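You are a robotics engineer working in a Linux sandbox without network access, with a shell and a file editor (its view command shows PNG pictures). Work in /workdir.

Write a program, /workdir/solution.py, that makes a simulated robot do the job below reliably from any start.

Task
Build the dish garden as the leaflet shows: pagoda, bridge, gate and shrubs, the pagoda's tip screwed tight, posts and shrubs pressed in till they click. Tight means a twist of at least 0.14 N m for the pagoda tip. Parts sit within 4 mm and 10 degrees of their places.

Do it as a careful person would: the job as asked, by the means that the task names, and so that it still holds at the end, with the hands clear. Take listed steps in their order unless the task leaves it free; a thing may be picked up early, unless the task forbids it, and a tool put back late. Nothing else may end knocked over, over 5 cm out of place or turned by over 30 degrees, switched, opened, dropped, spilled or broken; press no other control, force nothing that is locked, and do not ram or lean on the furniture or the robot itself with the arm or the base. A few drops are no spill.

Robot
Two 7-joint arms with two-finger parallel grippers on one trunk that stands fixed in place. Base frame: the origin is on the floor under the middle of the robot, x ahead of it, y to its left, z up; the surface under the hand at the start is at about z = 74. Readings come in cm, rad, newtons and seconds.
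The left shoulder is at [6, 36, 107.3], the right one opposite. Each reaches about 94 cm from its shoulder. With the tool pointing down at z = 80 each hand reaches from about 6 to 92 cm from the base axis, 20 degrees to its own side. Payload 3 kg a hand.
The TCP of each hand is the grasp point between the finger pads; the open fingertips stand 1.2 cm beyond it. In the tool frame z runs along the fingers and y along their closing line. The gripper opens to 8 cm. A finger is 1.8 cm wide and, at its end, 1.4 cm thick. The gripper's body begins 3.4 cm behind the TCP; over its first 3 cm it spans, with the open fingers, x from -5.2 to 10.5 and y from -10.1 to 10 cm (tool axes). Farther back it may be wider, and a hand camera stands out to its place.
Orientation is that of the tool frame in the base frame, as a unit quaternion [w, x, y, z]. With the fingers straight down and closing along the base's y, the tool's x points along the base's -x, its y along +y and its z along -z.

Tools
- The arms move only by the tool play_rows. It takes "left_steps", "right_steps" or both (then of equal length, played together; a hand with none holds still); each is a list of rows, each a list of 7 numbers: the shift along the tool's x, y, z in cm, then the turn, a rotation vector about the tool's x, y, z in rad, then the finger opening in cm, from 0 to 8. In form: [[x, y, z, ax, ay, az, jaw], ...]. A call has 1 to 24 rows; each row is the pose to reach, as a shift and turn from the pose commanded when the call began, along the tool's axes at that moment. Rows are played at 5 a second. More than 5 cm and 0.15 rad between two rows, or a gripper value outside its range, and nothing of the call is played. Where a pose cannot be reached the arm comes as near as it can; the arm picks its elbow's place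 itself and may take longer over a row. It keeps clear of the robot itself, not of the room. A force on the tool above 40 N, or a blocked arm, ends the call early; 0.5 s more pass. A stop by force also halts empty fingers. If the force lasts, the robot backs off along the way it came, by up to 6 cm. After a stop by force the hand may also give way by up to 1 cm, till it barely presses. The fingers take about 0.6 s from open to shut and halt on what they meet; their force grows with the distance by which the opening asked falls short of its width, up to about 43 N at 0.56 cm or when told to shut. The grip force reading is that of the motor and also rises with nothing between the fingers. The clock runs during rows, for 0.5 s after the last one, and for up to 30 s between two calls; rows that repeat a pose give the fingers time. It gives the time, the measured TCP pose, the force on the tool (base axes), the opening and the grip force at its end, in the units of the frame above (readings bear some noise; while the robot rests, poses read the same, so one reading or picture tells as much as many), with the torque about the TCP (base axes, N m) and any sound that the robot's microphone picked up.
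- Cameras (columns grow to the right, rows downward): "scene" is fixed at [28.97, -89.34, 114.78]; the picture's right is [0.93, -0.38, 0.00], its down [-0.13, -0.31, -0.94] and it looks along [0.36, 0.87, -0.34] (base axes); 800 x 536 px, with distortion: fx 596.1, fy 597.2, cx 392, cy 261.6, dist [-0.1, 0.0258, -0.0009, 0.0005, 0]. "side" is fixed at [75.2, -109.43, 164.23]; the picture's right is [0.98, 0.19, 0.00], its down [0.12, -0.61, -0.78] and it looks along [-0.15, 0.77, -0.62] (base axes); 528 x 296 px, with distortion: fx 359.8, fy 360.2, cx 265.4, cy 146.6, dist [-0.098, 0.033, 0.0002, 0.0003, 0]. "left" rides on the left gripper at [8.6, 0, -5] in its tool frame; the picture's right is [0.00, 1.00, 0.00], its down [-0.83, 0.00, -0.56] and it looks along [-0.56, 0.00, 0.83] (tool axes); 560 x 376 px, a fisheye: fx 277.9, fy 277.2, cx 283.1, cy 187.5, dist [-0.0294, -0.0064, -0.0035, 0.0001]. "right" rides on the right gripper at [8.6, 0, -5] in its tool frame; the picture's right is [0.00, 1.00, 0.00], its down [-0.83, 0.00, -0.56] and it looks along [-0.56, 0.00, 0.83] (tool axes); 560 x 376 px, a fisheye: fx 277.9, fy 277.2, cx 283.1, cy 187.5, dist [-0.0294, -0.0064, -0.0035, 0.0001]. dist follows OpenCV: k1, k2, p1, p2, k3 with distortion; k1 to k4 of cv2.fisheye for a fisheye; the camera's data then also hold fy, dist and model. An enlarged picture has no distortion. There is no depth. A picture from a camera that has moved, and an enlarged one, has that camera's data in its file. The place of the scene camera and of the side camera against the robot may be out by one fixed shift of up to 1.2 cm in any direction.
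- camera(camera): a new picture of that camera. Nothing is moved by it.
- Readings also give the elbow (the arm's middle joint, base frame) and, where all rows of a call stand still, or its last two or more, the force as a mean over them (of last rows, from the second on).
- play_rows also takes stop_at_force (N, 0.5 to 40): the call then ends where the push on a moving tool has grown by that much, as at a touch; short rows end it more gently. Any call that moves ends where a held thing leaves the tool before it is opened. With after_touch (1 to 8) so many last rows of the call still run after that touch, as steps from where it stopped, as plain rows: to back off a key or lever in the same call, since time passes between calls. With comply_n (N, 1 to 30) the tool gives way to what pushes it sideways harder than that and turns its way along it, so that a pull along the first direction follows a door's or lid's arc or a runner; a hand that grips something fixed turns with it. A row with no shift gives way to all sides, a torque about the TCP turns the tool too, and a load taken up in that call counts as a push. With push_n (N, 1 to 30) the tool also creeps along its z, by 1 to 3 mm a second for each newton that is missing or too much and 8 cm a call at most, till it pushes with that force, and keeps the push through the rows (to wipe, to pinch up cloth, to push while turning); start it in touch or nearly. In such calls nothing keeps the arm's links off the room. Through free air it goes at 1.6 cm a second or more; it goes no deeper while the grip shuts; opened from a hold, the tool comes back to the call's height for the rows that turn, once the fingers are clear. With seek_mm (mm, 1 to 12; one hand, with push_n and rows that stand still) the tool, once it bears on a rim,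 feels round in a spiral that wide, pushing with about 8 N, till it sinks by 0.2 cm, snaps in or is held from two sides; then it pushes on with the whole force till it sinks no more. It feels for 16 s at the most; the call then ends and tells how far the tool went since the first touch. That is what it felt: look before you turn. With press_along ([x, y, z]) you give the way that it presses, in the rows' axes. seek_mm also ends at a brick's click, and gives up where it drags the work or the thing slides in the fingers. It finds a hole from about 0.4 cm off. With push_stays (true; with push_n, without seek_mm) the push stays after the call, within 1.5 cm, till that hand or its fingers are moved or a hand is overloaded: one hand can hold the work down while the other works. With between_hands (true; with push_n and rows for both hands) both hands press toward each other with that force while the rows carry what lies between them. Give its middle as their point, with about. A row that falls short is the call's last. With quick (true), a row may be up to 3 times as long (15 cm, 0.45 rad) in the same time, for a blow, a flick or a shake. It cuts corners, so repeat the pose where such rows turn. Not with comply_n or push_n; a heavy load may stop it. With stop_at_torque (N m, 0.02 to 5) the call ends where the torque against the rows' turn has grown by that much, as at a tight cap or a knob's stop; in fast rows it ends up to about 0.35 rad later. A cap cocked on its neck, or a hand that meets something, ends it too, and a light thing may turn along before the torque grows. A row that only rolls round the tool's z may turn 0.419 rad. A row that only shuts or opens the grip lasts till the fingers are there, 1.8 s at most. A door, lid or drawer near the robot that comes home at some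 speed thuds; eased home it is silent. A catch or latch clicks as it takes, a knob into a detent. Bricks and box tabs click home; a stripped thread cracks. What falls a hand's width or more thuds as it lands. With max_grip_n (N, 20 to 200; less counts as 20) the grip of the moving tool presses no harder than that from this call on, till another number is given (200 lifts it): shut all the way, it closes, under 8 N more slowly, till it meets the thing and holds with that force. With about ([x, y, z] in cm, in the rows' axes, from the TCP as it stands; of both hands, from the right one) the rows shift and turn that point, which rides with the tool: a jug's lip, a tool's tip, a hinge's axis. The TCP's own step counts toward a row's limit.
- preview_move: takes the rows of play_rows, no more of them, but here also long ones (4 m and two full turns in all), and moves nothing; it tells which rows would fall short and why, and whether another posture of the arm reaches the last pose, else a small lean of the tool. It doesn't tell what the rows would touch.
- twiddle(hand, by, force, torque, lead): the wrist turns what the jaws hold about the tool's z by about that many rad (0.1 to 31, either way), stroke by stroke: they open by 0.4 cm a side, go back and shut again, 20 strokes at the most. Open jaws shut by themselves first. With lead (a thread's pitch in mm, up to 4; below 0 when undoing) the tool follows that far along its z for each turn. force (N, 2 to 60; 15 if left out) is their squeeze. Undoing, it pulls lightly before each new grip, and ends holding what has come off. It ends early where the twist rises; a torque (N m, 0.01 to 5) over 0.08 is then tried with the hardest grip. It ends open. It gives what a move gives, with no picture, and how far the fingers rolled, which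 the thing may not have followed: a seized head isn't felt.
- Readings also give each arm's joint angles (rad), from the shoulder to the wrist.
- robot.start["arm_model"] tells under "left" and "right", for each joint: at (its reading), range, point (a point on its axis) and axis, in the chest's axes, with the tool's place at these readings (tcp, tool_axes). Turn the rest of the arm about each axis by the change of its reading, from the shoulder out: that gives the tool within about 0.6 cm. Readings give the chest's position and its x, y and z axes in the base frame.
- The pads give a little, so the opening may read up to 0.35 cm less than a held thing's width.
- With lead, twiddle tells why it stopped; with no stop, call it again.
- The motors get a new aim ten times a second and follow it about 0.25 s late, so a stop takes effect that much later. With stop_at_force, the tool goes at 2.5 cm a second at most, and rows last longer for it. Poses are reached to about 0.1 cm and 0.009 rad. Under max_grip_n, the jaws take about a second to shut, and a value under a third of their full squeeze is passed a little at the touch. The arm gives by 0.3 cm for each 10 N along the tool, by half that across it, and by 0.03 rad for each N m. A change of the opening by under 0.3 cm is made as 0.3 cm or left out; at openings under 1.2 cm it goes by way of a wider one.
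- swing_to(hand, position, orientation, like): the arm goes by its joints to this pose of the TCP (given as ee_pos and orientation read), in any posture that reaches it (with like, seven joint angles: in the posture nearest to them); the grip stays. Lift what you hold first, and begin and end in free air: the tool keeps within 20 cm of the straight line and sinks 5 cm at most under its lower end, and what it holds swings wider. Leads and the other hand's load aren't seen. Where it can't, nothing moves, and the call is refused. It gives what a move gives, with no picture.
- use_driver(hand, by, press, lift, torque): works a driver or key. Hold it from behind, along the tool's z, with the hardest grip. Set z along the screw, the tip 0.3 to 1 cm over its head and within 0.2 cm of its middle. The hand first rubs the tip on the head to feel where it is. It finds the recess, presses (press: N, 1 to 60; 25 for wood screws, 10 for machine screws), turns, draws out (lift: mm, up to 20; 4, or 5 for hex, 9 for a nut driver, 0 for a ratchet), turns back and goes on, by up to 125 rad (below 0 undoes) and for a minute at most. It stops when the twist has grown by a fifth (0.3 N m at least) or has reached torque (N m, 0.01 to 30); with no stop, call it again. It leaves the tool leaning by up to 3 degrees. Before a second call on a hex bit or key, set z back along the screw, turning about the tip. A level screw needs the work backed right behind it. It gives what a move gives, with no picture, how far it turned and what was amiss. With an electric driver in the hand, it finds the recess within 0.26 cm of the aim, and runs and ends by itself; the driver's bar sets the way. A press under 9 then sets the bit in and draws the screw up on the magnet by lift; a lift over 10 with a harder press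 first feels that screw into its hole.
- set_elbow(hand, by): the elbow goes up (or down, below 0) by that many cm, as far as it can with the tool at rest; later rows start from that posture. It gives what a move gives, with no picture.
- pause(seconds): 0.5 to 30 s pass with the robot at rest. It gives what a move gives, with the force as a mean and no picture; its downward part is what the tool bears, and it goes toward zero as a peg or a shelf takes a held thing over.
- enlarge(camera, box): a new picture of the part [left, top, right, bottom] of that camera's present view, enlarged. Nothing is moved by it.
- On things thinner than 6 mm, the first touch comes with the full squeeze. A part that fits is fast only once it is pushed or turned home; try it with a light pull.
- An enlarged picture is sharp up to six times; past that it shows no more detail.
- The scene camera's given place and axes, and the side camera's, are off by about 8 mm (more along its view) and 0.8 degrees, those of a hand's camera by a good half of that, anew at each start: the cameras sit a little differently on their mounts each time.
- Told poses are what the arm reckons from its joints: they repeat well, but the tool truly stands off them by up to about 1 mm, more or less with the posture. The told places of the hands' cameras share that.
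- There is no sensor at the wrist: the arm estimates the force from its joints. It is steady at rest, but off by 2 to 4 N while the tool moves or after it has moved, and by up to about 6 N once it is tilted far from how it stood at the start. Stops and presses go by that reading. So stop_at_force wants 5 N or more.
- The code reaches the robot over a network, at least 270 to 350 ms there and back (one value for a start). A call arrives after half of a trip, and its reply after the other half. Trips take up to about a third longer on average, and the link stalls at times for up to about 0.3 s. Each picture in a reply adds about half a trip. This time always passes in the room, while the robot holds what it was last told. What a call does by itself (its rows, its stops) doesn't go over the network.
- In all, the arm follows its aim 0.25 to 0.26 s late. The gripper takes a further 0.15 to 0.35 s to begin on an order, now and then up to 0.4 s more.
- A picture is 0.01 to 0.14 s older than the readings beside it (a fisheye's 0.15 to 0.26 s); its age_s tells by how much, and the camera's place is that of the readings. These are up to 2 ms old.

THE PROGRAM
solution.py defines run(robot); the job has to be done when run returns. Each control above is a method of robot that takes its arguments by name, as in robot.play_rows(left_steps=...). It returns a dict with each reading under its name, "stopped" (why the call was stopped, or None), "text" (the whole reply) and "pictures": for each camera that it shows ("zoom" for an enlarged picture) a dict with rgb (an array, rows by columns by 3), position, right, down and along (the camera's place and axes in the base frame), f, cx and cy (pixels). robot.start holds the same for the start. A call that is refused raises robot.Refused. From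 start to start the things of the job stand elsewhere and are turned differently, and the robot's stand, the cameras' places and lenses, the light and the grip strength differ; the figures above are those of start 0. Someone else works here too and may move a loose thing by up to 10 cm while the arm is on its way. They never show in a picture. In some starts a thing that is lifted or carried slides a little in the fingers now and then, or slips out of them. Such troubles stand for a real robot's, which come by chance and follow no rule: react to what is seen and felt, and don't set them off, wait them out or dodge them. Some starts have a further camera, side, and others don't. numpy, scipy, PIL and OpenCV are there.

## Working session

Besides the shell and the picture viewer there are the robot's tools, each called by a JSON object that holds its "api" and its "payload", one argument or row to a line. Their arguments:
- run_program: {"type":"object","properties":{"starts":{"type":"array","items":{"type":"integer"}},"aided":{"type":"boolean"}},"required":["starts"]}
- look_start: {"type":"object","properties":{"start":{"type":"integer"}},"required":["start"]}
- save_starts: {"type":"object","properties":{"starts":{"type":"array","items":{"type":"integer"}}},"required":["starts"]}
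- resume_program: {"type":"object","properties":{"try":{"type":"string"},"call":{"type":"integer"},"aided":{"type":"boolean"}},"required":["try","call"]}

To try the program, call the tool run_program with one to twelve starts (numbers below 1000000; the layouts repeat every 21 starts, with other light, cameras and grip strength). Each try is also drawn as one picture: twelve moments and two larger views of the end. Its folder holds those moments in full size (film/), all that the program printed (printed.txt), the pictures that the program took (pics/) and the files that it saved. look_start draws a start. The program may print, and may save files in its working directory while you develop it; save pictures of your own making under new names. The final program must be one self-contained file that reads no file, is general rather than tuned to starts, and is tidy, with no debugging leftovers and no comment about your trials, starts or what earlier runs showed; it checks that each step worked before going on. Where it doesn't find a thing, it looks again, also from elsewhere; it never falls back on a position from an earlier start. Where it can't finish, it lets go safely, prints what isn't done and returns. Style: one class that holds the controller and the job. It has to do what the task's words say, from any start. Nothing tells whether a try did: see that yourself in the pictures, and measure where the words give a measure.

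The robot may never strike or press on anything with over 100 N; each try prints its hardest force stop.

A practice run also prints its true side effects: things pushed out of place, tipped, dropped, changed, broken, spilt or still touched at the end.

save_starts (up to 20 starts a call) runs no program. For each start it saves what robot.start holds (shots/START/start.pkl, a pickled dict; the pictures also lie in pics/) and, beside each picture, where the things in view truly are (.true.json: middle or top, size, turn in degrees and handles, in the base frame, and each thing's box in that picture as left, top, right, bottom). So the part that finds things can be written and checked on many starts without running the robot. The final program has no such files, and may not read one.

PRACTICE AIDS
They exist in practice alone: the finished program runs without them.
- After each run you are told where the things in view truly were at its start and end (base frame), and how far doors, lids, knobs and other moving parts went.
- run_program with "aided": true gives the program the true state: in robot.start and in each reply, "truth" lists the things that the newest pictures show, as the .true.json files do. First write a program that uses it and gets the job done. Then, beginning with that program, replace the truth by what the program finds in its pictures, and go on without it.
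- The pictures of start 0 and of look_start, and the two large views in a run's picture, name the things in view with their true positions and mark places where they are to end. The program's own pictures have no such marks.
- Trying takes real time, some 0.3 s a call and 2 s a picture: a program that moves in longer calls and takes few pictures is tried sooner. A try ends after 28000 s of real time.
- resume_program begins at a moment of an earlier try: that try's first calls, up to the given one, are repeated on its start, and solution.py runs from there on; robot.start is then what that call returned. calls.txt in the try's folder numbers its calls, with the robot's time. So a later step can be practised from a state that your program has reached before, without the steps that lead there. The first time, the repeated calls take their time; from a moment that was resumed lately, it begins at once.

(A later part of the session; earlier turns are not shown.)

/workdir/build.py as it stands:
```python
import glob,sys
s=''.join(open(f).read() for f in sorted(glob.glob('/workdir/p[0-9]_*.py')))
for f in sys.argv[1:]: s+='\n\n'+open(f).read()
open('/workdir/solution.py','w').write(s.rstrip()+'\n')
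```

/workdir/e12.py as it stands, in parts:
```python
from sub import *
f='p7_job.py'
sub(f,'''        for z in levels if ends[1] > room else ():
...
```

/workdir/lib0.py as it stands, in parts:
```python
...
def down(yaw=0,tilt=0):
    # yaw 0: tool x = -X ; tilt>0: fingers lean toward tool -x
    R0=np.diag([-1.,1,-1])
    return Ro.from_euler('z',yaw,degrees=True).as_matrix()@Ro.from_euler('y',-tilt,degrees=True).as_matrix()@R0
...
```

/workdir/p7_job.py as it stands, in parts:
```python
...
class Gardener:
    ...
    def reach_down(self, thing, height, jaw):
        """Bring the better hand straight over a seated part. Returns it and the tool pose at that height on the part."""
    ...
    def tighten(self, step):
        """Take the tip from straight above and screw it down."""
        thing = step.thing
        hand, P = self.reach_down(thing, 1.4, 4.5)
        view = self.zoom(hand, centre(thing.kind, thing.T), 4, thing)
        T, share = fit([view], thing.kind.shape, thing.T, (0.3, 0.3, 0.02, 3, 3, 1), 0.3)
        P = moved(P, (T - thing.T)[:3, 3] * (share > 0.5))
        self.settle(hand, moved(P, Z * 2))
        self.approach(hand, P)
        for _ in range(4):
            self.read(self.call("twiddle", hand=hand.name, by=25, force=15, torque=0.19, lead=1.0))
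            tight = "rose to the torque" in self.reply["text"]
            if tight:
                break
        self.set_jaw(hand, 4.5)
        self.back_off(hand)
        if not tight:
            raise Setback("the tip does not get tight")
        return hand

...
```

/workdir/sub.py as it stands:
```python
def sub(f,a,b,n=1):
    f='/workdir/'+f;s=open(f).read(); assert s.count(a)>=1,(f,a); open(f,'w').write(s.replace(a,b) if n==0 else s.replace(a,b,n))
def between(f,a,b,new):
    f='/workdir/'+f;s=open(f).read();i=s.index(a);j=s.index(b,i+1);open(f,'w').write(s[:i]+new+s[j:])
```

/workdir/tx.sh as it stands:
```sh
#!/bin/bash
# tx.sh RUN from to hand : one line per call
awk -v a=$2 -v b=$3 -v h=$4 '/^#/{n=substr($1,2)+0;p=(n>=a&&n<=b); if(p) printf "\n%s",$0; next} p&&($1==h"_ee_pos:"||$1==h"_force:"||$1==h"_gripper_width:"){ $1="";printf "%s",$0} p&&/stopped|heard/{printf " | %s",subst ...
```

```bash
cd /workdir; for r in runs/055_* runs/056_*; do echo $r $(grep "fingers rolled" $r/log.txt | sed 's/ w [0-9.]* |.*//; s/  */ /g' | tr '\n' ';'); done; grep -n "^#29[0-7]" -A1 runs/056_start203/text.txt | cut -c1-100; ./tx.sh 056_start203 288 297 right; ls runs/056_start203/pics | head; grep -n "def tip_shapes" -A12 p2_shapes.py;  grep -n "def roof_shapes" -A10 p2_shapes.py
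```

```text
runs/055_start180 #351 r [ 72.15 -13.43 91.24] F [0.2 1.7 1.1]; #352 r [ 72.08 -13.47 91.26] F [ 0. 1.1 -0.1];
runs/055_start181 #275 r [ 69.66 -14.22 91.42] F [ 1.9 -1.1 0.1];
runs/055_start182 #230 r [ 76.11 -17.79 91.2 ] F [ 0.8 0.4 -0.6]; #231 r [ 76.1 -17.76 91.19] F [ 1.4 1. -0.8];
runs/055_start183 #222 r [ 75.95 -14.14 91.12] F [ 2.6 -0.4 -1.3]; #223 r [ 75.93 -14.13 91.13] F [0.9 1.4 0.1];
runs/055_start184 #258 r [76.53 -0.52 91.18] F [-0.5 1.4 -0.3]; #259 r [76.61 -0.47 91.2 ] F [-0.3 -0.3 0.1];
runs/055_start185 #285 r [ 74.59 -20.65 91.13] F [ 1.3 -1. -0.5]; #286 r [ 74.6 -20.61 91.09] F [ 1.4 -0.3 -0.4];
runs/055_start186 #257 r [75.77 -4.43 91.04] F [ 1.2 -0.2 -2.3]; #258 r [75.74 -4.48 91.05] F [-1.6 -0.3 -2.2];
runs/055_start187 #226 r [75.81 -8.07 91.15] F [ 0.2 -2.8 -0.5]; #227 r [75.82 -8.05 91.15] F [ 3. -3.2 -0.4];
runs/055_start188 #229 r [75.62 -5.78 91.12] F [ 0.2 -0.7 0. ]; #230 r [75.6 -5.76 91.07] F [ 0. -0.9 -0.5];
runs/055_start189 #253 r [ 72.33 -10.83 91.24] F [ 1. 0.1 -0.6]; #254 r [ 72.39 -10.89 91.11] F [ 0.5 0.9 -0.9];
runs/055_start190 #231 r [ 73. -11.24 91.09] F [-0.2 -0.4 1.2]; #232 r [ 72.98 -11.26 91.08] F [-2.1 1.6 1. ];
runs/055_start191 #264 r [74.97 -6.48 91.11] F [-1.5 0. 1.1]; #265 r [74.97 -6.46 91.08] F [-1. 0.6 2.1];
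runs/056_start192 #303 r [51.36 -2.64 91.2 ] F [-1.5 -0.8 -0.4]; #304 r [51.36 -2.67 91.22] F [-0.5 -1.5 -1.5];
runs/056_start193 #298 r [73.57 -4.36 91.19] F [-0.1 -0.3 0.8]; #299 r [73.52 -4.32 91.12] F [-0.2 -0.4 1.5];
runs/056_start194 #346 r [ 75.9 -18.36 91.23] F [-1.1 -0.9 -0.5]; #347 r [ 75.94 -18.36 91.14] F [-1. -0.6 0.2];
runs/056_start195 #302 r [75.19 -9.56 91.12] F [0.3 0.3 0.9]; #303 r [75.19 -9.64 91.04] F [ 1.7 -0.5 1.2];
runs/056_start196 #327 r [76.97 -4.16 91.08] F [-0.7 -1.4 2.1]; #328 r [76.95 -4.18 91.08] F [ 0.5 -1.3 2.1];
runs/056_start197 #290 r [75.74 -2.14 90.89] F [-0.3 -1.8 0.1]; #291 r [75.72 -2.22 90.91] F [ 0.9 -0.9 0.1];
runs/056_start198 #312 r [73.92 -7.23 91.19] F [-0.6 -0.1 -0.6]; #313 r [73.93 -7.19 91.18] F [-0.2 -0.4 0. ];
runs/056_start199 #252 r [ 76.26 -11.16 91.07] F [-2. 0.8 -0.4];
runs/056_start200 #306 l [71.12 6.75 91.03] F [ 1.4 0.4 -0.8];
runs/056_start201 #283 r [ 72.17 -13.29 91.19] F [ 0.1 -0.2 -0.2]; #284 r [ 72.14 -13.37 91.17] F [-0.6 0.4 -1.6];
runs/056_start202 #312 r [ 69.53 -14.28 91.22] F [-0.8 0.3 -0.7]; #313 r [ 69.52 -14.27 91.21] F [0.5 0.9 1.2];
runs/056_start203 #294 r [ 76.16 -17.69 90.99] F [ 1.2 -0.1 1.3]; #295 r [ 76.16 -17.71 91. ] F [ 1.4 -0.1 1.9];
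4339:#290 play_rows {'stop_at_force': 14}
4340-t: 747.0
--
4362:#291 play_rows {'stop_at_force': 14}
4363-t: 748.5
--
4385:#292 play_rows {'stop_at_force': 14}
4386-t: 750.0
--
4408:#293 play_rows {'stop_at_force': 7}
4409-t: 752.5
--
4429:#294 twiddle {'hand': 'right', 'by': 25, 'force': 15, 'torque': 0.19, 'lead': 1.0}
4430-t: 817.4
--
4453:#295 twiddle {'hand': 'right', 'by': 25, 'force': 15, 'torque': 0.19, 'lead': 1.0}
4454-t: 839.7
--
4478:#296 play_rows {}
4479-t: 841.4
--
4501:#297 play_rows {}
4502-t: 843.3

#288 enlarge {'camera': 'right', 'box': [186, 143, 380, 336]}
#289  {'saf': 14} [76.18, -17.66, 93.43] [-0.3, 0.5, -0.1] 4.49
#290  {'saf': 14} [76.18, -17.66, 93.43] [-0.3, 0.5, -0.1] 4.49
#291  {'saf': 14} [76.09, -17.62, 93.34] [-0.2, 0.5, 0.0] 4.49
#292  {'saf': 14} [76.2, -17.65, 93.44] [-0.6, 0.5, -0.2] 4.49
#293  {'saf': 7} [76.14, -17.6, 91.38] [0.5, 0.5, 1.2] 4.49
#294 twiddle {'hand': 'right', 'by': 25, 'force': 15, 'torque': 0.19, 'lead': 1.0} [76.16, -17.69, 90.99] [1.2, -0.1, 1.3] 3.21
#295 twiddle {'hand': 'right', 'by': 25, 'force': 15, 'torque': 0.19, 'lead': 1.0} [76.16, -17.71, 91.0] [1.4, -0.1, 1.9] 3.21 | stopped: the twist at the wrist rose to the torque asked for
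#296  {} [76.16, -17.72, 91.0] [1.6, -0.1, 1.9] 4.51
#297  {} [76.13, -17.67, 95.97] [1.0, -0.2, 0.8] 4.51

000_left.json
000_left.png
000_right.json
000_right.png
000_scene.json
000_scene.png
000_side.json
000_side.png
002_left.json
002_left.png
90:def tip_shapes():
91-    return [lathe([(1.08, 0), (1.08, 1.3), (0.59, 1.6)], (0, 1)), drawn(circle(0.337, 0, sides=16), -Z),
92-            lathe([(0.59, 1.6), (0.77, 2.1), (0.286, 2.84), (0.097, 3.61)], (3,))]
93-
94-
95-def deck_shapes():
96-    def top(x):
97-        return 2.4 - 1.32 * (x / 5) ** 2
98-    side = np.array([[-5, 0, 0], [5, 0, 0], *([x, 0, top(x)] for x in np.linspace(5, -5, 15))])
99-    span = np.linspace(-2.385, 2.385, 7)
100-    ends = [drawn([[x, -2.5, 0], [x, 2.5, 0], [x, 2.5, 1.08], [x, -2.5, 1.08]], X * np.sign(x)) for x in (-5, 5)]
101-    slots = [drawn([[x, y - 0.28, top(x)] for x in span] + [[x, y + 0.28, top(x)] for x in span[::-1]])
102-             for y in (-1.7, 1.7)]
85:def roof_shapes(width, ridge, height):
86-    rings = [oblong(width, width, 0), oblong(width, width, 0.9), oblong(ridge, ridge, height)]
87-    return [loft(rings), drawn(oblong(0.88, 0.88, height)), drawn(oblong(0.88, 0.88, 0), -Z)]
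88-
89-
90-def tip_shapes():
91-    return [lathe([(1.08, 0), (1.08, 1.3), (0.59, 1.6)], (0, 1)), drawn(circle(0.337, 0, sides=16), -Z),
92-            lathe([(0.59, 1.6), (0.77, 2.1), (0.286, 2.84), (0.097, 3.61)], (3,))]
93-
94-
95-def deck_shapes():
```

```bash
cd /workdir; cat p6_finder.py; cat mkres.py
```

```text
# ---------------------------------------------------------------------------------- finding

def rays(view, uv):
    """The directions in which pixels look."""
    flat_uv = (np.asarray(uv, float) - (view.cx, view.cy)) / (view.fx, view.fy)
    seen = np.linalg.norm(flat_uv, axis=-1, keepdims=True) + 1e-9
    slope = seen
    if view.lens == "fisheye":
        for _ in range(6):
            slope = np.minimum(seen / np.polyval([*view.dist[::-1], 1], slope ** 2), 1.3)
        slope = np.tan(slope)
    return unit(np.concatenate([flat_uv * slope / seen, np.ones_like(seen)], -1)) @ view.T[:3, :3].T


def on_level(view, uv, z):
    """Where the rays of pixels meet the level z."""
    direction, eye = rays(view, uv), view.T[:3, 3]
    return eye + direction * (z - eye[2]) / np.minimum(direction[..., 2:], -0.05)


def colour_masks(image, white):
    logs = np.log((image + 4) / (white + 4))
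    red, blue, light = logs[..., 0] - logs[..., 1], logs[..., 2] - logs[..., 1], logs.mean(2)
    neutral = np.maximum(np.abs(red), np.abs(blue)) < 0.1
    shade = light - ndimage.maximum_filter(np.where(neutral, light, -1).clip(-0.35, 0.1), image.shape[0] // 4)
    crimson = (red > 0.8) & (blue > 0.01)
    return {"red": (red > 0.47) & ~crimson, "crimson": crimson,
            "leaf": (red < -0.25) & (blue < -0.72), "pond": (red < -0.45) & (blue > 0.15),
            "lawn": (red < -0.17) & (blue < -0.25), "brass": (np.abs(red - 0.19) < 0.3) & (blue < -0.56),
            "wood": (np.abs(red - 0.3) < 0.17) & (np.abs(blue + 0.41) < 0.16),
            "dark": (np.abs(red - 0.14) < 0.21) & (np.abs(blue + 0.09) < 0.17)
            & (shade < np.where(np.minimum(red, -blue) > 0.07, -0.25, -0.42))}


def colour_map(view, shrink=1, level=TABLE + 0.5):
    """The view at a coarser pitch: a mask for each colour, and where nothing known hides the level."""
    image = cv2.resize(view.smooth, None, fx=1 / shrink, fy=1 / shrink, interpolation=cv2.INTER_AREA)
    pixels = (np.stack(np.meshgrid(*map(np.arange, image.shape[1::-1])), -1) + 0.5) * shrink - 0.5
    ground = on_level(view, pixels, level)
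    covered = hidden(view.T[:3, 3], ground[::2, ::2].reshape(-1, 3), view.screens, -0.15)
    free = ~covered.reshape(ground[::2, ::2].shape[:2]).repeat(2, 0).repeat(2, 1)[:len(image), :image.shape[1]]
    return SimpleNamespace(masks=colour_masks(image, view.white), free=free, shrink=shrink, pixels=pixels, ground=ground)


def blobs(view, colour, smallest, largest, within):
    """The middle pixels of the patches of a colour whose area on the table (cm²) is in the given range."""
    chart = view.chart
    mask = chart.masks[colour] & chart.free & within
    area = np.abs(np.cross(*np.gradient(chart.ground, axis=(0, 1)))[..., 2])
    labels, count = ndimage.label(ndimage.binary_closing(mask) | mask)
    sizes = ndimage.sum(area, labels, np.arange(count) + 1)
    return [np.average(chart.pixels[labels == k + 1], 0, area[labels == k + 1])
            for k in np.argsort(-sizes) if smallest < sizes[k] < largest]


def match(view, paint, middle, guesses, radius):
    """Slide each guessed pose over the picture by up to radius (cm) till its colours fit best.

    Returns (score, pose) for each, best first. A score of 1 says that every patch is filled with its
    colour and that the colour ends at the patch's border.
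    """
    size = max(np.ptp(np.concatenate([points for _, points in paint]), axis=0))
    scale = view.fx / np.linalg.norm(carry(guesses[0], middle) - view.T[:3, 3])
    chart = colour_map(view, max(1.0, scale * max(size / 60, 0.1)), carry(guesses[0], middle)[2])
    scale /= chart.shrink
    band, slide = 2 * int(max(0.35, size / 20) * scale) + 1, int(radius * scale)
    margin = int((size + 2) * scale) + slide
    colours = {colour for colour, _ in paint if colour in chart.masks}
    maps = {c: np.pad(np.where(chart.free, chart.masks[c], 0.3).astype(np.float32), margin, constant_values=0.3)
            for c in colours}
    results = []
    for T in guesses:
        pieces = sorted(((c, carry(T, points)) for c, points in paint),
                        key=lambda piece: -np.linalg.norm(piece[1].mean(0) - view.T[:3, 3]) if len(paint) > 2 else 0)
        outlines = [(project(view, points) + 0.5) / chart.shrink - 0.5 + margin for _, points in pieces]
        low = np.floor(np.concatenate(outlines).min(0)).astype(int) - band
        high = np.ceil(np.concatenate(outlines).max(0)).astype(int) + band
        if (low < slide).any() or (high + slide > np.array(chart.free.shape[::-1]) + 2 * margin).any():
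            continue
        canvas = np.zeros((high - low)[::-1], np.uint8)
        for (colour, _), points in zip(pieces, outlines):
            cv2.fillConvexPoly(canvas, cv2.convexHull(np.round((points - low) * 16).astype(np.int32)),
                               1 + sorted(colours).index(colour) if colour in colours else 99, shift=4)
        scores, total = np.zeros((2 * slide + 1,) * 2, np.float32), 1e-6
        for index, colour in enumerate(sorted(colours)):
            inside = canvas == index + 1
            around = cv2.dilate(inside.astype(np.uint8), np.ones((band, band), np.uint8)).astype(bool) & ~inside
            if inside.any():
                stencil = (inside / inside.sum() - around / around.sum()).astype(np.float32)
                window = maps[colour][low[1] - slide:high[1] + slide, low[0] - slide:high[0] + slide]
                scores += np.sqrt(inside.sum()) * cv2.matchTemplate(window, stencil, cv2.TM_CCORR)
                total += np.sqrt(inside.sum())
        _, score, _, best = cv2.minMaxLoc(scores)
        point = carry(T, middle)
        found = on_level(view, project(view, point)[0] + (np.array(best) - slide) * chart.shrink, point[2])
        results.append((score / total, moved(T, found - point)))
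    return sorted(results, key=lambda result: -result[0])


def likeness(view, kind, T):
    """How well the colours in the view agree with a part at T, from 0 to 1."""
    return max([0.0] + [score for score, _ in match(view, kind.paint, kind.shape.middle, [T], 0)])


def filled(view, kind, T):
    """The share of a part's visible body at T that has the part's colour."""
    points, masks = carry(T, kind.core), colour_masks(view.smooth, view.white)
    mask = masks["red"] | masks["crimson"] if kind.colour in ("red", "crimson") else masks[kind.colour]
    points = points[in_sight(view, points)]
    return sample(mask.astype(np.float32), project(view, points)).mean() if len(points) > 10 else 0.0


def poses_at(view, uv, kind, rest, floor):
    """The poses in which a part could lie on the floor in the given way, its middle seen at the pixel uv."""
    R = resting(kind, rest)
    span = 360 // kind.turns if abs(rest[2, 2]) > 0.95 else 360
    x, y, _ = on_level(view, uv, floor + centre(kind, R)[2])
    return [flat(x, y, floor, yaw) @ R for yaw in np.arange(0, span, 15 if kind.radius < 3.5 else 9)]


def refine(view, kind, T, trust=0.0):
    """Measure a resting part that lies near T: (merit, pose). With trust, its colours count for less."""
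    middle = centre(kind, T)
    turned = [pose(middle) @ turn(Z, a) @ pose(-middle) @ T for a in range(-18, 19, 6)]
    best = (0.0, T)
    for radius in (0, 0.5, 1.3) if trust else (0, 1.3):
        for guess in search(view, kind.shape, turned, radius, 2) if radius else [T]:
            found, share = fit([view], kind.shape, guess, (0.5, 0.5, 0.02, 0.3, 0.3, 8), 0.3)
            edges = np.clip(0.2 + 2.4 * evidence([view], kind.shape, found), 0, 1)
            colours = min(1.0, trust + 1.25 * likeness(view, kind, found))
            best = max(best, (share * edges * colours, found), key=lambda b: b[0])
        if best[0] > 0.85:
            break
    return best


def fit_leaning(view, kind, T):
    """Fit a part that leans on something: it may turn every way, but its lowest point keeps its level."""
    level = lowest(kind, T)
    for reach in (0.8, 0.3):
        T = fit([view], kind.shape, T, (0.6, 0.6, 0.6, 12, 12, 12), reach)[0]
        sight = centre(kind, T) - view.T[:3, 3]
        T = moved(T, sight * (level - lowest(kind, T)) / sight[2])
    return T


def edge_on(view, kind, T):
    """Whether the view shows a thin part only by its edge, which does not tell which way up it is."""
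    return np.ptp(kind.hull[:, 1]) < 1 and abs(unit(centre(kind, T) - view.T[:3, 3]) @ T[:3, 1]) < 0.25


def identify(view, uv, kind, floors, rests, trust=0.0):
    """The best reading of the view as a part of this kind near the pixel uv, in one of the rests: (merit, pose).

    floors(point, doubt) gives the levels on which something within doubt of a point may lie.
    A shrub's crown alone makes a doubtful find.
    """
    best = (0.0, None)
    for floor, rest in itertools.product(floors(on_level(view, uv, TABLE + 2), 2.5), rests):
        ranked = match(view, kind.paint, kind.shape.middle, poses_at(view, uv, kind, rest, floor), 1 + kind.radius / 3)
        tried, leaning = [], any(rest is lean for lean in kind.leans)
        if ranked and kind.leafy and floor in floors(centre(kind, ranked[0][1]), 0.0):
            best = max(best, (0.48 * filled(view, kind, ranked[0][1]), ranked[0][1]), key=lambda b: b[0])
        for score, T in ranked:
            if score < max(0.35, ranked[0][0] - 0.12, best[0] - 0.25) or len(tried) == 2:
                break
            if all(twist(nearest_alike(kind, T, other), other) > 25 for other in tried):
                tried.append(T)
                merit, T = refine(view, kind, fit_leaning(view, kind, T) if leaning else T, trust)
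                merit -= 0.04 * (rest is not rests[0]) + 0.08 * leaning + 0.3 * edge_on(view, kind, T)
                if floor in floors(centre(kind, T), 0.0):
                    best = max(best, (merit, T), key=lambda b: b[0])
    return best


def screens_in(view, boxes):
    """The solids of those boxes that may show in the view."""
    field = np.degrees(np.arctan(np.hypot(*view.rgb.shape[:2]) / 2 / view.fx)) if view.lens == "pinhole" else 90
    solids = []
    for B, half, margin in boxes:
        toward, size = B[:3, 3] - view.T[:3, 3], np.linalg.norm(half + margin)
        if angle(toward, view.T[:3, 2]) < field + np.degrees(np.arcsin(min(1, size / np.linalg.norm(toward)))):
            solids.append(box_solid(B, half, margin))
    return solids


def table_colour(view):
    points = np.array([(x, y, TABLE) for x in range(40, 58, 2) for y in range(-44, 45, 3)])
    return np.median(sample(view.smooth, project(view, points[in_sight(view, points)])), 0)


def on_table(points, wall):
    return (np.abs(points[..., 0] - 65) < 41) & (points[..., 1] > -64) & (points[..., 1] < wall)


def find_board(views, kind, colour, level, wall):
    """The pose of the dish or the rack in wide views, or None."""
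    best = (0.35, None)
    for view in views:
        for uv in blobs(view, colour, 150, 1200, on_table(view.chart.ground, wall)):
            x, y, _ = on_level(view, uv, TABLE + level)
            guesses = [flat(x, y, TABLE, yaw) for yaw in range(0, 360, 6)]
            for score, T in match(view, kind.paint, Z * level, guesses, 5)[:1]:
                T, share = fit([view], kind.shape, T, (1, 1, 0.05, 0.1, 0.1, 4), 0.8)
                best = max(best, (score * share, T), key=lambda b: b[0])
    return best[1]


def sight_dish(view, T):
    """The dish's pose as one view shows it, and the share of its edges that were found.

    The lawn's border is fitted first, since the double edge of the rim can mislead.
    """
    masks = colour_masks(view.smooth, view.white)
    green = cv2.GaussianBlur(200 * (masks["lawn"] | masks["pond"]).astype(np.float32), (0, 0), 1.5)
    green = altered(view, smooth=green[..., None])
    T = (match(view, DISH.paint, Z * LAWN, [T], 4) + [(0, T)])[0][1]
    guesses = [fit([green], LAWN_BORDER, T, (1, 1, 1, 0.6, 0.6, 1.5), 0.8)[0], T]
    return max((fit([view], DISH.shape, guess, (0.5,) * 6, reach) for guess in guesses for reach in (0.2, 0.5)),
               key=lambda found: found[1])


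def find_leaflet(views, dish):
    """The pose of the leaflet, which stands behind the dish, or None."""
    guesses = [flat(dish[0, 3] + x, dish[1, 3] + y, TABLE, yaw)
               for x in (12, 17, 22, 27) for y in range(-12, 13, 6) for yaw in range(-99, -80, 3)]
    fits = [fit(views, LEAFLET.shape, T, (2, 2, 0.05, 0.1, 0.1, 4), 1.2)
            for view in views for T in search(view, LEAFLET.shape, guesses, 3, 2)]
    return max(fits + [(None, 0.6)], key=lambda found: found[1])[0]


def find_wall(views):
    """Where the bare table ends on the left."""
    ys = np.arange(45, 76, 0.5)
    grid = np.array([[(x, y, TABLE) for x in range(40, 96, 2)] for y in ys])
    wood = seen = 0
    for view in views:
        visible = in_sight(view, grid.reshape(-1, 3), 12).reshape(grid.shape[:2])
        colour = np.log((sample(view.smooth, project(view, grid.reshape(-1, 3))) + 4) / (view.white + 4))
        wood = wood + (visible & (colour[:, 0] - colour[:, 2] > 0.3).reshape(visible.shape)).sum(1)
        seen = seen + visible.sum(1)
    return ys[np.argmax(np.append(wood[:-1] > 0.6 * seen[:-1], True))]


# mkres.py RUN@N,RUN@N [steps,to,keep] [extra code on g] : x_res.py with the state of that dump
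import sys,base64,zlib
import pickle
b=pickle.dumps([(int(a.split('@')[1]),open('runs/%s/s%04d_adv.pk'%(a.split('@')[0],int(a.split('@')[1])),'rb').read()) for a in sys.argv[1].split(',')])
open('x_res.py','w').write('''

import base64,zlib
STATE=pickle.loads(zlib.decompress(base64.b64decode(%r)))
class Dropper(Logged):
    def __init__(g,robot):
        global make_arm
        n,d=min(((n,pickle.loads(b)) for n,b in STATE),key=lambda e:sum(np.linalg.norm(h['T'][:3,3]-robot.start[k+'_ee_pos']) for h,k in zip(e[1]['hands'],HANDS)));arms=[e['arm'] for e in d['hands']];make_arm=lambda *a:arms.pop(0)
        start=dict(robot.start);start['pictures']={h:robot.camera(camera=h)['pictures'][h] for h in HANDS};start['arm_model']={h:None for h in HANDS}
        start.setdefault('chest position',[0,0,107.3]);start.setdefault('chest axes',np.eye(3))
        super().__init__(SimpleNamespace(start=start));g.robot=robot;g.n=n+2;g.surveyed=True
        g.dish,g.rack,g.leaflet,g.wall=d['dish'],d['rack'],d['leaflet'],d['wall']
        for t,(nm,T,fell) in zip(g.things,d['things']): t.T,t.fell,t.sure=T,fell,float(T is not None)
        for s,(i,done) in zip(g.steps,d['steps']): s.thing=None if i is None else g.things[i];s.done=done;s.clicked=done;s.hand=g.hands[0];s.tries=int(done)
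        for h,e in zip(g.hands,d['hands']):
            vars(h).update({k:v for k,v in e.items() if k not in('T','joints','width')});h.load=None if e['load'] is None else g.things[e['load']];h.pictured=h.grasp if e.get('pictured') is None else e['pictured']
        for t,last in zip(g.things,d.get('last',())): t.last=last
        if STOP: g.steps=[s for s in g.steps if s.done or s.name in STOP]
        EXTRA(g)
STOP=%r
def EXTRA(g): %s
'''%(base64.b64encode(zlib.compress(b)).decode(),sys.argv[2].split(',') if len(sys.argv)>2 else [],sys.argv[3] if len(sys.argv)>3 else 'pass'))
```

```bash
cd /workdir; cat p3_vision.py; cat off.py dev.py zk.py
```

```text
# ----------------------------------------------------------------------------------- vision

EDGE_GAIN = 2.5


def altered(view, **changes):
    return SimpleNamespace(**{**vars(view), **changes})


def project(view, points):
    x, y, z = ((np.atleast_2d(points) - view.T[:3, 3]) @ view.T[:3, :3]).T
    if view.lens == "fisheye":
        r = np.hypot(x, y) + 1e-9
        t = np.minimum(np.arctan2(r, z), 1.4)
        scale = t * np.polyval([*view.dist[::-1], 1], t * t) / r
    else:
        scale = 1 / np.maximum(z, 1e-3)
    return np.c_[view.cx + view.fx * x * scale, view.cy + view.fy * y * scale]


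def sample(image, uv):
    """The picture's values at any array of pixel positions."""
    rows = uv.reshape(-1, 2).astype(np.float32)
    rows = np.r_[rows, np.zeros((-len(rows) % 256, 2), np.float32)].reshape(-1, 256, 2)
    values = cv2.remap(image, rows, None, cv2.INTER_LINEAR, borderMode=cv2.BORDER_REPLICATE)
    return values.reshape(-1, *image.shape[2:])[:uv.size // 2].reshape(*uv.shape[:-1], *image.shape[2:])


def hidden(eye, points, solids, depth=0.03):
    """Which points lie behind one of the convex solids as seen from the eye."""
    out = np.zeros(len(points), bool)
    rays = (points - eye).T
    for planes in solids:
        room = planes[:, 3] - depth - planes[:, :3] @ eye
        rate = planes[:, :3] @ rays
        cross = room[:, None] / np.where(np.abs(rate) < 1e-9, 1e-9, rate)
        out |= np.where(rate < 0, cross, 0).max(0, initial=0) < np.where(rate >= 0, cross, 1).min(0, initial=1)
    return out


def in_sight(view, points, margin=4):
    uv = project(view, points)
    ahead = unit(points - view.T[:3, 3]) @ view.T[:3, 2] > 0.45
    inside = ((uv >= margin) & (uv < np.array(view.rgb.shape[1::-1]) - margin)).all(1)
    return ahead & inside & ~hidden(view.T[:3, 3], points, view.screens, -0.1)


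def outline(view, shape, T):
    """The edges of a model that the view should show: points, pixels and normals in the picture."""
    eye = carry(inv(T), view.T[:3, 3])
    sight = unit(eye - shape.points)
    a, b = (shape.face_a * sight).sum(1), (shape.face_b * sight).sum(1)
    rim = (a > 0) != (b > 0)
    index = np.flatnonzero(np.where(shape.soft, rim, np.maximum(a, b) > 0.08))
    index = index[np.abs((shape.along[index] * sight[index]).sum(1)) < 0.97]
    index = index[~hidden(eye, shape.points[index], shape.solids)]
    index = index[in_sight(view, carry(T, shape.points[index]))]
    points = carry(T, shape.points[index])
    uv = project(view, points)
    along = unit(project(view, points + 0.01 * shape.along[index] @ T[:3, :3].T) - uv)
    return SimpleNamespace(index=index, points=points, uv=uv, normal=along[:, ::-1] * [1, -1], rim=rim[index])


def find_edges(view, shape, T, reach):
    """For each expected edge point, how far off the nearest strong edge lies (reach is in cm)."""
    seen = outline(view, shape, T)
    seen.slope = np.stack([((project(view, seen.points + 0.01 * e) - seen.uv) * seen.normal).sum(1) * 100
                           for e in np.eye(3)], 1)
    seen.miss = seen.weight = seen.found = seen.sharp = np.zeros(len(seen.index))
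    if len(seen.index) == 0:
        return seen
    scale = np.linalg.norm(seen.slope, axis=1)
    slack = shape.slack[seen.index] * scale
    window = np.maximum(np.maximum(reach * scale, slack * 1.5), 1.5)
    half = min(2.0 * window.max(), 70)
    offsets = np.linspace(-half, half, 2 * int(half) + 1 if half > 12 else 49)
    line = seen.uv[:, None] + offsets[:, None] * seen.normal[:, None]
    tangent = (seen.normal[:, ::-1] * [1, -1])[:, None]
    profile = sum(sample(view.smooth, line + k * tangent) for k in (-1.5, 0, 1.5)) / 3
    step = offsets[1] - offsets[0]
    level = ndimage.uniform_filter1d(profile.mean(2), 2 * int(8 / step) + 1, axis=1)
    change = np.linalg.norm(np.gradient(profile, step, axis=1), axis=2)
    strength = change / np.sqrt(level + 10) * EDGE_GAIN
    left, mid, right = change[:, :-2], change[:, 1:-1], change[:, 2:]
    merit = np.sqrt(strength[:, 1:-1]) * np.exp(-0.5 * (offsets[1:-1] / window[:, None]) ** 2)
    best = np.where((mid >= left) & (mid >= right), merit, 0).argmax(1)
    rows = np.arange(len(best))
    l, m, r = left[rows, best], mid[rows, best], right[rows, best]
    seen.miss = offsets[best + 1] + step * np.clip(0.5 * (l - r) / np.minimum(l - 2 * m + r, -1e-6), -1, 1)
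    strength = strength[rows, best + 1]
    close = np.abs(seen.miss) < np.maximum(1.3, 0.05 * scale) + slack
    seen.found, seen.sharp = close * strength.clip(0, 1), close * strength ** 2 / (strength ** 2 + 4)
    sure = strength ** 2 / (strength ** 2 + 1) * min(1, 40 / len(best))
    seen.weight = sure / (1 + (seen.miss / (0.5 * window)) ** 2) ** 2 / (1 + (0.03 * scale) ** 2 + slack ** 2)
    return seen


def narrowing(reach):
    return [r for r in (1.2, 0.8, 0.8, 0.5, 0.5, 0.3, 0.3, 0.2, 0.2, 0.12, 0.12, 0.07, 0.07, 0.04, 0.04) if r <= reach]


def fit(views, shape, T, spread, reach=0.3, axes=np.eye(3)):
    """Move a model onto the edges in the views.

    spread tells how far it may shift (cm) and turn (degrees) along the three given axes. A small
    thing's size in a picture tells little, so each view may put it a bit nearer or farther.
    Returns the pose and the share of its edges that were found.
    """
    prior = 1 / (np.array(spread, float) * np.repeat([1, np.pi / 180], 3) + 1e-6) ** 2
    total, share = np.zeros(6), 0.0
    for window in narrowing(reach):
        middle = carry(T, shape.middle)
        H, b, found, expected = np.diag(prior), -prior * total, 0.0, 0
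        for view in views:
            seen = find_edges(view, shape, T, window)
            if len(seen.index):
                J = np.c_[seen.slope @ axes, np.cross(seen.points - middle, seen.slope) @ axes]
                growth = seen.slope @ (middle - view.T[:3, 3]) * 0.05 / shape.radius
                shared = seen.weight * growth / np.sqrt(1 + seen.weight @ growth ** 2)
                H = H + J.T @ (J * seen.weight[:, None]) - np.outer(shared @ J, shared @ J)
                b = b + J.T @ (seen.weight * seen.miss) - (shared @ J) * (shared @ seen.miss)
                worth = np.where(shape.slack[seen.index] > 0, 0.25, 1)
                found, expected = found + worth @ seen.found, expected + worth.sum()
        step = np.linalg.solve(H, b)
        total += step
        T = pose(middle + axes @ step[:3], axes @ step[3:]) @ pose(-middle) @ T
        share = found / max(expected, 25)
    return T, share


def sharpness(views, shape, T):
    """How strongly the views show a model's crisp edges at T, from 0 to 1."""
    seen = [find_edges(view, shape, T, 0.04) for view in views]
    sharp = np.concatenate([s.sharp[shape.slack[s.index] == 0] for s in seen])
    return sharp.sum() / max(len(sharp), 25)


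def evidence(views, shape, T):
    """How much more strongly the edges show at T than just beside it."""
    beside = 0.3 * np.array([(1, 1, 1), (1, -1, -1), (-1, 1, -1), (-1, -1, 1)])
    return sharpness(views, shape, T) - np.mean([sharpness(views, shape, moved(T, by)) for by in beside])


def best_fit(views, shape, guesses, *limits):
    """The sharpest of the fits from several guesses; the first guess is the likeliest."""
    fits = [fit(views, shape, T, *limits)[0] for T in guesses]
    return fits[np.argmax([sharpness(views, shape, T) + 0.015 * (T is fits[0]) for T in fits])]


def round_about(T, directions, by):
    """The pose T, and the same moved either way along each direction."""
    return [T] + [moved(T, way * direction) for direction in directions for way in (by, -by)]


def insight(view, shape, T):
    """What a view could tell of a model's shift and turn in its own axes, as a matrix of weights."""
    seen = outline(view, shape, T)
    toward = seen.points - view.T[:3, 3]
    normal = unit(np.cross(shape.along[seen.index] @ T[:3, :3].T, toward))
    worth = np.where(seen.rim, 85, 40) * (shape.slack[seen.index] == 0) / np.linalg.norm(toward, axis=1)
    J = np.c_[normal @ T[:3, :3], np.cross(seen.points - T[:3, 3], normal) @ T[:3, :3]] * worth[:, None]
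    return J.T @ J


def edge_maps(view, blur):
    """Edge strength for eight directions, widened so that a coarse search finds it."""
    image = cv2.GaussianBlur(view.smooth, (0, 0), max(0.4 * blur, 0.5))
    gx, gy = (cv2.Sobel(image, cv2.CV_32F, *d) / 8 for d in ((1, 0), (0, 1)))
    norm = EDGE_GAIN * max(0.5 * blur, 1) / np.sqrt(cv2.blur(image.mean(2), (9, 9)) + 10)
    maps = np.array([np.linalg.norm(gx * np.cos(a) + gy * np.sin(a), axis=2) * norm
                     for a in np.arange(8, dtype=np.float32) * np.float32(np.pi / 8)])
    maps = np.maximum(maps - 0.8 * np.roll(maps, 4, 0), 0)
    return np.array([cv2.GaussianBlur(m / (m + 1.5), (0, 0), max(0.5 * blur, 0.5)) for m in maps])


def search(view, shape, guesses, radius, keep=3):
    """Slide each guessed pose over the picture, level and within radius, and keep the best few."""
    middle = carry(guesses[0], shape.middle)
    scale = view.fx / np.linalg.norm(middle - view.T[:3, 3])
    pitch = max(radius / 8, 1.5 / scale)
    maps = edge_maps(view, pitch * scale)
    grid = np.array([(x, y, 0) for x, y in itertools.product(np.arange(-radius, radius + 1e-6, pitch), repeat=2)])
    slides = project(view, middle + grid) - project(view, middle)
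    results = []
    for T in guesses:
        seen = outline(view, shape, T)
        if len(seen.index) < 12:
            continue
        pick = slice(None, None, 1 + len(seen.index) // 160)
        bins = np.round(np.arctan2(seen.normal[pick, 1], seen.normal[pick, 0]) * 8 / np.pi).astype(int) % 8
        uv = np.round(seen.uv[pick] + slides[:, None]).astype(int)
        weights = np.where(seen.rim[pick], 1.0, 0.6)
        values = maps[bins, uv[..., 1].clip(0, maps.shape[1] - 1), uv[..., 0].clip(0, maps.shape[2] - 1)]
        scores = values @ weights / weights.sum()
        results.append((scores.max(), moved(T, grid[scores.argmax()])))
    return [T for _, T in sorted(results, key=lambda r: -r[0])[:keep]]


def calibrate(views, sightings, shape, T):
    """Fit a model's pose, and each hand camera's place on its mount, to views from several sides.

    sightings are the poses at which the single views show the model. The rows of the state are
    small poses: the model, the two cameras, and each view's own error.
    """
    spread = np.array([(2, 2, 0.03, 0.1, 0.1, 5)] + [(0.5, 0.5, 0.9, 0.5, 0.5, 0.5)] * 2 + [[0.04] * 6] * len(views))
    spread *= np.repeat([1, np.pi / 180], 3)
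    state = np.zeros_like(spread)
    for k, (view, seen) in enumerate(zip(views, sightings)):
        error = inv(view.told) @ T @ inv(seen) @ view.T
        state[3 + k] = np.r_[error[:3, 3], rotvec_of(error)]
    for window in narrowing(0.2):
        H, b = np.diag(spread.ravel() ** -2), -(state / spread ** 2).ravel()
        fitted = T @ pose(*state[0].reshape(2, 3))
        for k, view in enumerate(views):
            camera = 1 + HANDS.index(view.name)
            view.T = view.told @ pose(*(state[camera] + state[3 + k]).reshape(2, 3))
            seen = find_edges(view, shape, fitted, window)
            J = np.zeros((len(seen.index), *state.shape))
            for rows, F, sign in (([0], fitted, 1), ([camera, 3 + k], view.T, -1)):
                levers = np.cross(seen.points - F[:3, 3], seen.slope)
                J[:, rows] = sign * np.c_[seen.slope @ F[:3, :3], levers @ F[:3, :3]][:, None]
            J = J.reshape(len(J), state.size)
            H, b = H + J.T @ (J * seen.weight[:, None]), b + J.T @ (seen.weight * seen.miss)
        state += np.linalg.solve(H, b).reshape(state.shape)
    fitted, *eyes = (pose(*row.reshape(2, 3)) for row in state[:3])
    return T @ fitted, eyes


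def make_view(picture, correction=np.eye(4), white=None, name=None):
    T = frame(picture["position"], [picture[k] for k in ("right", "down", "along")])
    rgb = np.asarray(picture["rgb"])
    return SimpleNamespace(T=T @ correction, told=T, rgb=rgb, screens=[], white=white, name=name,
                           smooth=cv2.GaussianBlur(rgb.astype(np.float32), (0, 0), 0.9),
                           fx=picture["f"], fy=picture.get("fy", picture["f"]),
                           cx=picture["cx"] - 0.3, cy=picture["cy"] - 0.3,
                           lens=picture.get("model", "pinhole"), dist=picture.get("dist"))


from dev import *
import time
def start_of(n): return pickle.load(open('/workdir/shots/%d/start.pkl'%n,'rb'))
def load(f,n=0):
    d=pickle.load(open(f,'rb'));g=Gardener(SimpleNamespace(start=start_of(n)))
    g.dish,g.rack,g.leaflet,g.wall=d['dish'],d['rack'],d['leaflet'],d['wall']
    for t,(nm,T,fell) in zip(g.things,d['things']): t.T,t.fell,t.sure=T,fell,1.
    for s,(i,done) in zip(g.steps,d['steps']): s.thing=None if i is None else g.things[i];s.done=done;s.clicked=done
    for h,e in zip(g.hands,d['hands']):
        vars(h).update(e);h.load=None if e['load'] is None else g.things[e['load']]
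    return g
def tl(P): return '%.0f/%.0f'%(np.degrees(np.arctan2(-P[2,0],-P[2,2])),np.degrees(np.arctan2(P[0,1],P[1,1])))
import pickle,glob,sys,os
for _f in sorted(glob.glob('/workdir/p[0-9]_*.py')): exec(compile(open(_f).read(),_f,'exec'))
from mont import mont
np.set_printoptions(suppress=True,linewidth=160,precision=3)
def lv(f,corr=np.eye(4)):
    z=pickle.load(open(f,'rb')); v=make_view(z,corr); v.z=z
    if 'pose' in z:
        v.tool=np.eye(4); v.tool[:3,3]=z['pose'][0]; v.tool[:3,:3]=z['pose'][1]
    return v
def overlay(view,items,s=1.0,gain=1.0):
    im=np.clip(view.rgb[:,:,::-1]*float(gain),0,255).astype(np.uint8)
    im=cv2.resize(im,None,fx=s,fy=s,interpolation=cv2.INTER_CUBIC)
    for m,T in items:
        e=find_edges(view,m,T,0.04)
        for i,p in enumerate(e.uv):
            q=(p+0.5)*s-0.5
            cv2.circle(im,(int(q[0]*16),int(q[1]*16)),14,(0,255,0) if e.found[i]>0.5 else (255,0,255),-1,cv2.LINE_AA,4)
    return im
def ortho(view,T,xr,yr,s):
    xs=np.arange(xr[0],xr[1],1/s);ys=np.arange(yr[1],yr[0],-1/s);A,B=np.meshgrid(xs,ys)
    uv=project(view,carry(T,np.c_[A.ravel(),B.ravel(),0*A.ravel()])).reshape(*A.shape,2).astype(np.float32)
    return cv2.remap(np.ascontiguousarray(view.rgb[:,:,::-1]),uv,None,cv2.INTER_CUBIC)
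def grid(im,xr,yr,s,st=1,gain=1):
    im=np.clip(im*float(gain),0,255).astype(np.uint8)
    for x in np.arange(np.ceil(xr[0]/st)*st,xr[1],st):
        u=int(round((x-xr[0])*s)); cv2.putText(im,'%g'%x,(u-6,im.shape[0]-4),0,0.4,(0,255,255),1)
        for y in np.arange(np.ceil(yr[0]/st)*st,yr[1],st):
            v=int(round((yr[1]-y)*s)); cv2.drawMarker(im,(u,v),(255,255,0),0,5,1)
            cv2.putText(im,'%g'%y,(0,v+4),0,0.4,(0,255,255),1)
    return im
def shapefit(groups,build,par,free,step=0.15,reach=0.2,spread=(2,2,.3,1,1,20),vs=(0.04,0.05),eye=None,quiet=False):
    """groups: list of [views,T]; joint fit of shape params, poses, per view offsets, optional hand-eye (view.hand index)"""
    par=dict(par); nf=len(free); views=[v for g in groups for v in g[0]]; ne=0 if eye is None else 6*len(eye)
    n=nf+6*len(groups)+6*len(views)+ne
    rad=np.repeat([1,np.pi/180],3)
    prior=np.r_[np.full(nf,1/0.3**2),np.tile(1/(np.array(spread)*rad+1e-6)**2,len(groups)),np.tile(1/(np.repeat(vs,3)*rad)**2,len(views)),np.tile(1/(np.repeat([.4,.4],3)*rad)**2,ne//6)]
    tot=np.zeros(n)
    def pts(par,ref):
        out=[]
        for (e,_),(e0,_) in zip(build(**par),build(**ref)):
            for (a,b,*_),(a0,b0,*_) in zip(e,e0):
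                c=max(1,int(np.linalg.norm(b0-a0)/step)); out+=[a+(b-a)*(i+.5)/c for i in range(c)]
        return np.array(out)
    for w in narrowing(reach)+[0.04]*2:
        m=model(build(**par),step); D=[(pts({**par,k:par[k]+1e-3},par)-m.points)/1e-3 for k in free]
        H=np.diag(prior);b=-prior*tot;tot[:nf]=0;b[:nf]=0;vi=0;fo=ex=0;mm=[]
        for gi,g in enumerate(groups):
            for v in g[0]:
                T=g[1];s=find_edges(v,m,T,w);J=np.zeros((len(s.index),n))
                if len(s.index):
                    for k in range(nf): J[:,k]=(s.slope*(D[k][s.index]@T[:3,:3].T)).sum(1)
                    o=nf+6*gi;J[:,o:o+6]=np.c_[s.slope,np.cross(s.points-T[:3,3],s.slope)]
                    Jc=-np.c_[s.slope@v.T[:3,:3],np.cross(s.points-v.T[:3,3],s.slope)@v.T[:3,:3]]
                    o=nf+6*len(groups)+6*vi;J[:,o:o+6]=Jc
                    if ne: o=n-ne+6*v.hand;J[:,o:o+6]=Jc
                    H+=J.T@(J*s.weight[:,None]);b+=J.T@(s.weight*s.miss);fo+=s.found.sum();ex+=len(s.index);mm+=list(abs(s.miss))
                vi+=1
        d=np.linalg.solve(H,b);tot+=d
        for k in range(nf): par[free[k]]+=d[k]
        for gi,g in enumerate(groups):
            e=d[nf+6*gi:nf+6*gi+6];g[1]=pose(g[1][:3,3]+e[:3],e[3:])@pose(-g[1][:3,3])@g[1]
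        for vi,v in enumerate(views):
            e=d[nf+6*len(groups)+6*vi:][:6]+(d[n-ne+6*v.hand:][:6] if ne else 0);v.T=v.T@pose(e[:3],e[3:])
    if not quiet:
        print({k:round(float(par[k]),3) for k in free},'share %.2f med %.2f'%(fo/ex,np.median(mm)))
        for g in groups: print('  pose',g[1][:3,3],np.degrees(rotvec_of(g[1])))
        print('  view rms',np.sqrt((tot[nf+6*len(groups):n-ne].reshape(-1,6)**2).mean(0))/rad)
        if ne: print('  eye',tot[n-ne:].reshape(-1,6)/rad)
    return par,m,(tot[n-ne:].reshape(-1,6) if ne else None)
def lk(f):
    k=pickle.load(open(f,'rb'));V=[]
    for d in k['views']:
        v=SimpleNamespace(**d);v.rgb=cv2.imdecode(d['png'],1);v.smooth=cv2.GaussianBlur(v.rgb.astype(np.float32),(0,0),0.9);V.append(v)
    k['views']=V;k['K']=DISH if k['kind']=='dish' else KINDS.get(k['kind']);return SimpleNamespace(**k)
def kf(run,n): return sorted(glob.glob('/workdir/runs/%s*/k%04d_*.pk'%(run,n)))[0]
# zk.py RUN cols size radius n[:viewindex] ... : cropped overlays (part, and base if a state dump is there)
from off import *
run,cols,size,rad=sys.argv[1],int(sys.argv[2]),int(sys.argv[3]),float(sys.argv[4]);ims=[];lab=[]
for a in sys.argv[5:]:
    r=run
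    if '@' in a: r,a=a.split('@')
    n,*i=a.split(':');n=int(n);k=lk(kf(r,n))
    st=[f for f in sorted(glob.glob('runs/%s*/s*.pk'%r)) if int(f.split('/s')[-1][:4])<=n]
    for v in ([k.views[int(i[0])]] if i else k.views):
        items=[(k.K.shape,k.T)]
        p=centre(k.K,k.T)-Z*(rad/4);c=project(v,p)[0];s=size/2/(v.fx*rad/np.linalg.norm(p-v.T[:3,3]))
        g=np.clip(120/np.median(v.rgb),1,2.2);im=overlay(v,items,s,g)
        B=getattr(k,'B',None)
        if B is not None:
            K=KINDS['deck'] if k.kind=='railing' else DISH;v.screens=[place_solid(k.T,q) for q in k.K.shape.solids]
            for q in outline(v,K.shape,B).uv: q=(q+.5)*s-.5;cv2.circle(im,(int(q[0]*16),int(q[1]*16)),14,(255,255,0),-1,cv2.LINE_AA,4)
        im=np.pad(im,((size,size),(size,size),(0,0)));u,w=(c*s+size).astype(int);h=size//2
        ims.append(im[w-h:w+h,u-h:u+h]);lab.append('%d %s'%(n,v.name))
mont(ims,'v/a.png',cols,1,lab)
```

```bash
cd /workdir; python3 - <<'E'
from sub import *
sub('p7_job.py',"hand, P = self.reach_down(thing, 1.4, 4.5)","hand, P = self.reach_down(thing, 1.65, 4.5)")
sub('p7_job.py','"""Take the tip from straight above and screw it down."""','"""Take the tip from straight above, with the fingertips well clear of the roof, and screw it down."""')
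E
python3 build.py; awk 'length>125' solution.py | wc -l; awk '{if(length>m)m=length}END{print m}' solution.py; wc solution.py; head -30 solution.py; python3 -c "import solution"
```

```text
4
137
  2240  15302 118815 solution.py
"""Build the dish garden: pagoda, bridge, shrubs and gate, in the leaflet's order.

Lengths are in cm. A pose is a 4 x 4 matrix. Things are found by their colour and then measured by
fitting their known edges to the pictures of the hand cameras, which are calibrated on the dish.
"""
import itertools
from types import SimpleNamespace

import cv2
import numpy as np
from scipy import ndimage
from scipy.spatial.transform import Rotation

X, Y, Z = np.eye(3)
HANDS = ("left", "right")
TABLE = 74.0

# The dish in its own frame: x runs toward the pagoda's end, y away from the name plate.
LAWN, ROD_TOP = 3.3, 16.92
ROD, BRIDGE = (8.5, 4.0), (-1.0, -3.5)
SHRUB_SOCKETS = ((-2.0, 5.8), (-10.0, 6.0), (10.8, -5.5))
POST_SOCKETS = ((-10.0, -0.4), (-10.0, -6.6))


# ------------------------------------------------------------------------------------ poses

def pose(position=(0, 0, 0), rotvec=(0, 0, 0)):
    T = np.eye(4)
    T[:3, :3] = cv2.Rodrigues(np.asarray(rotvec, float))[0]
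    T[:3, 3] = position
```

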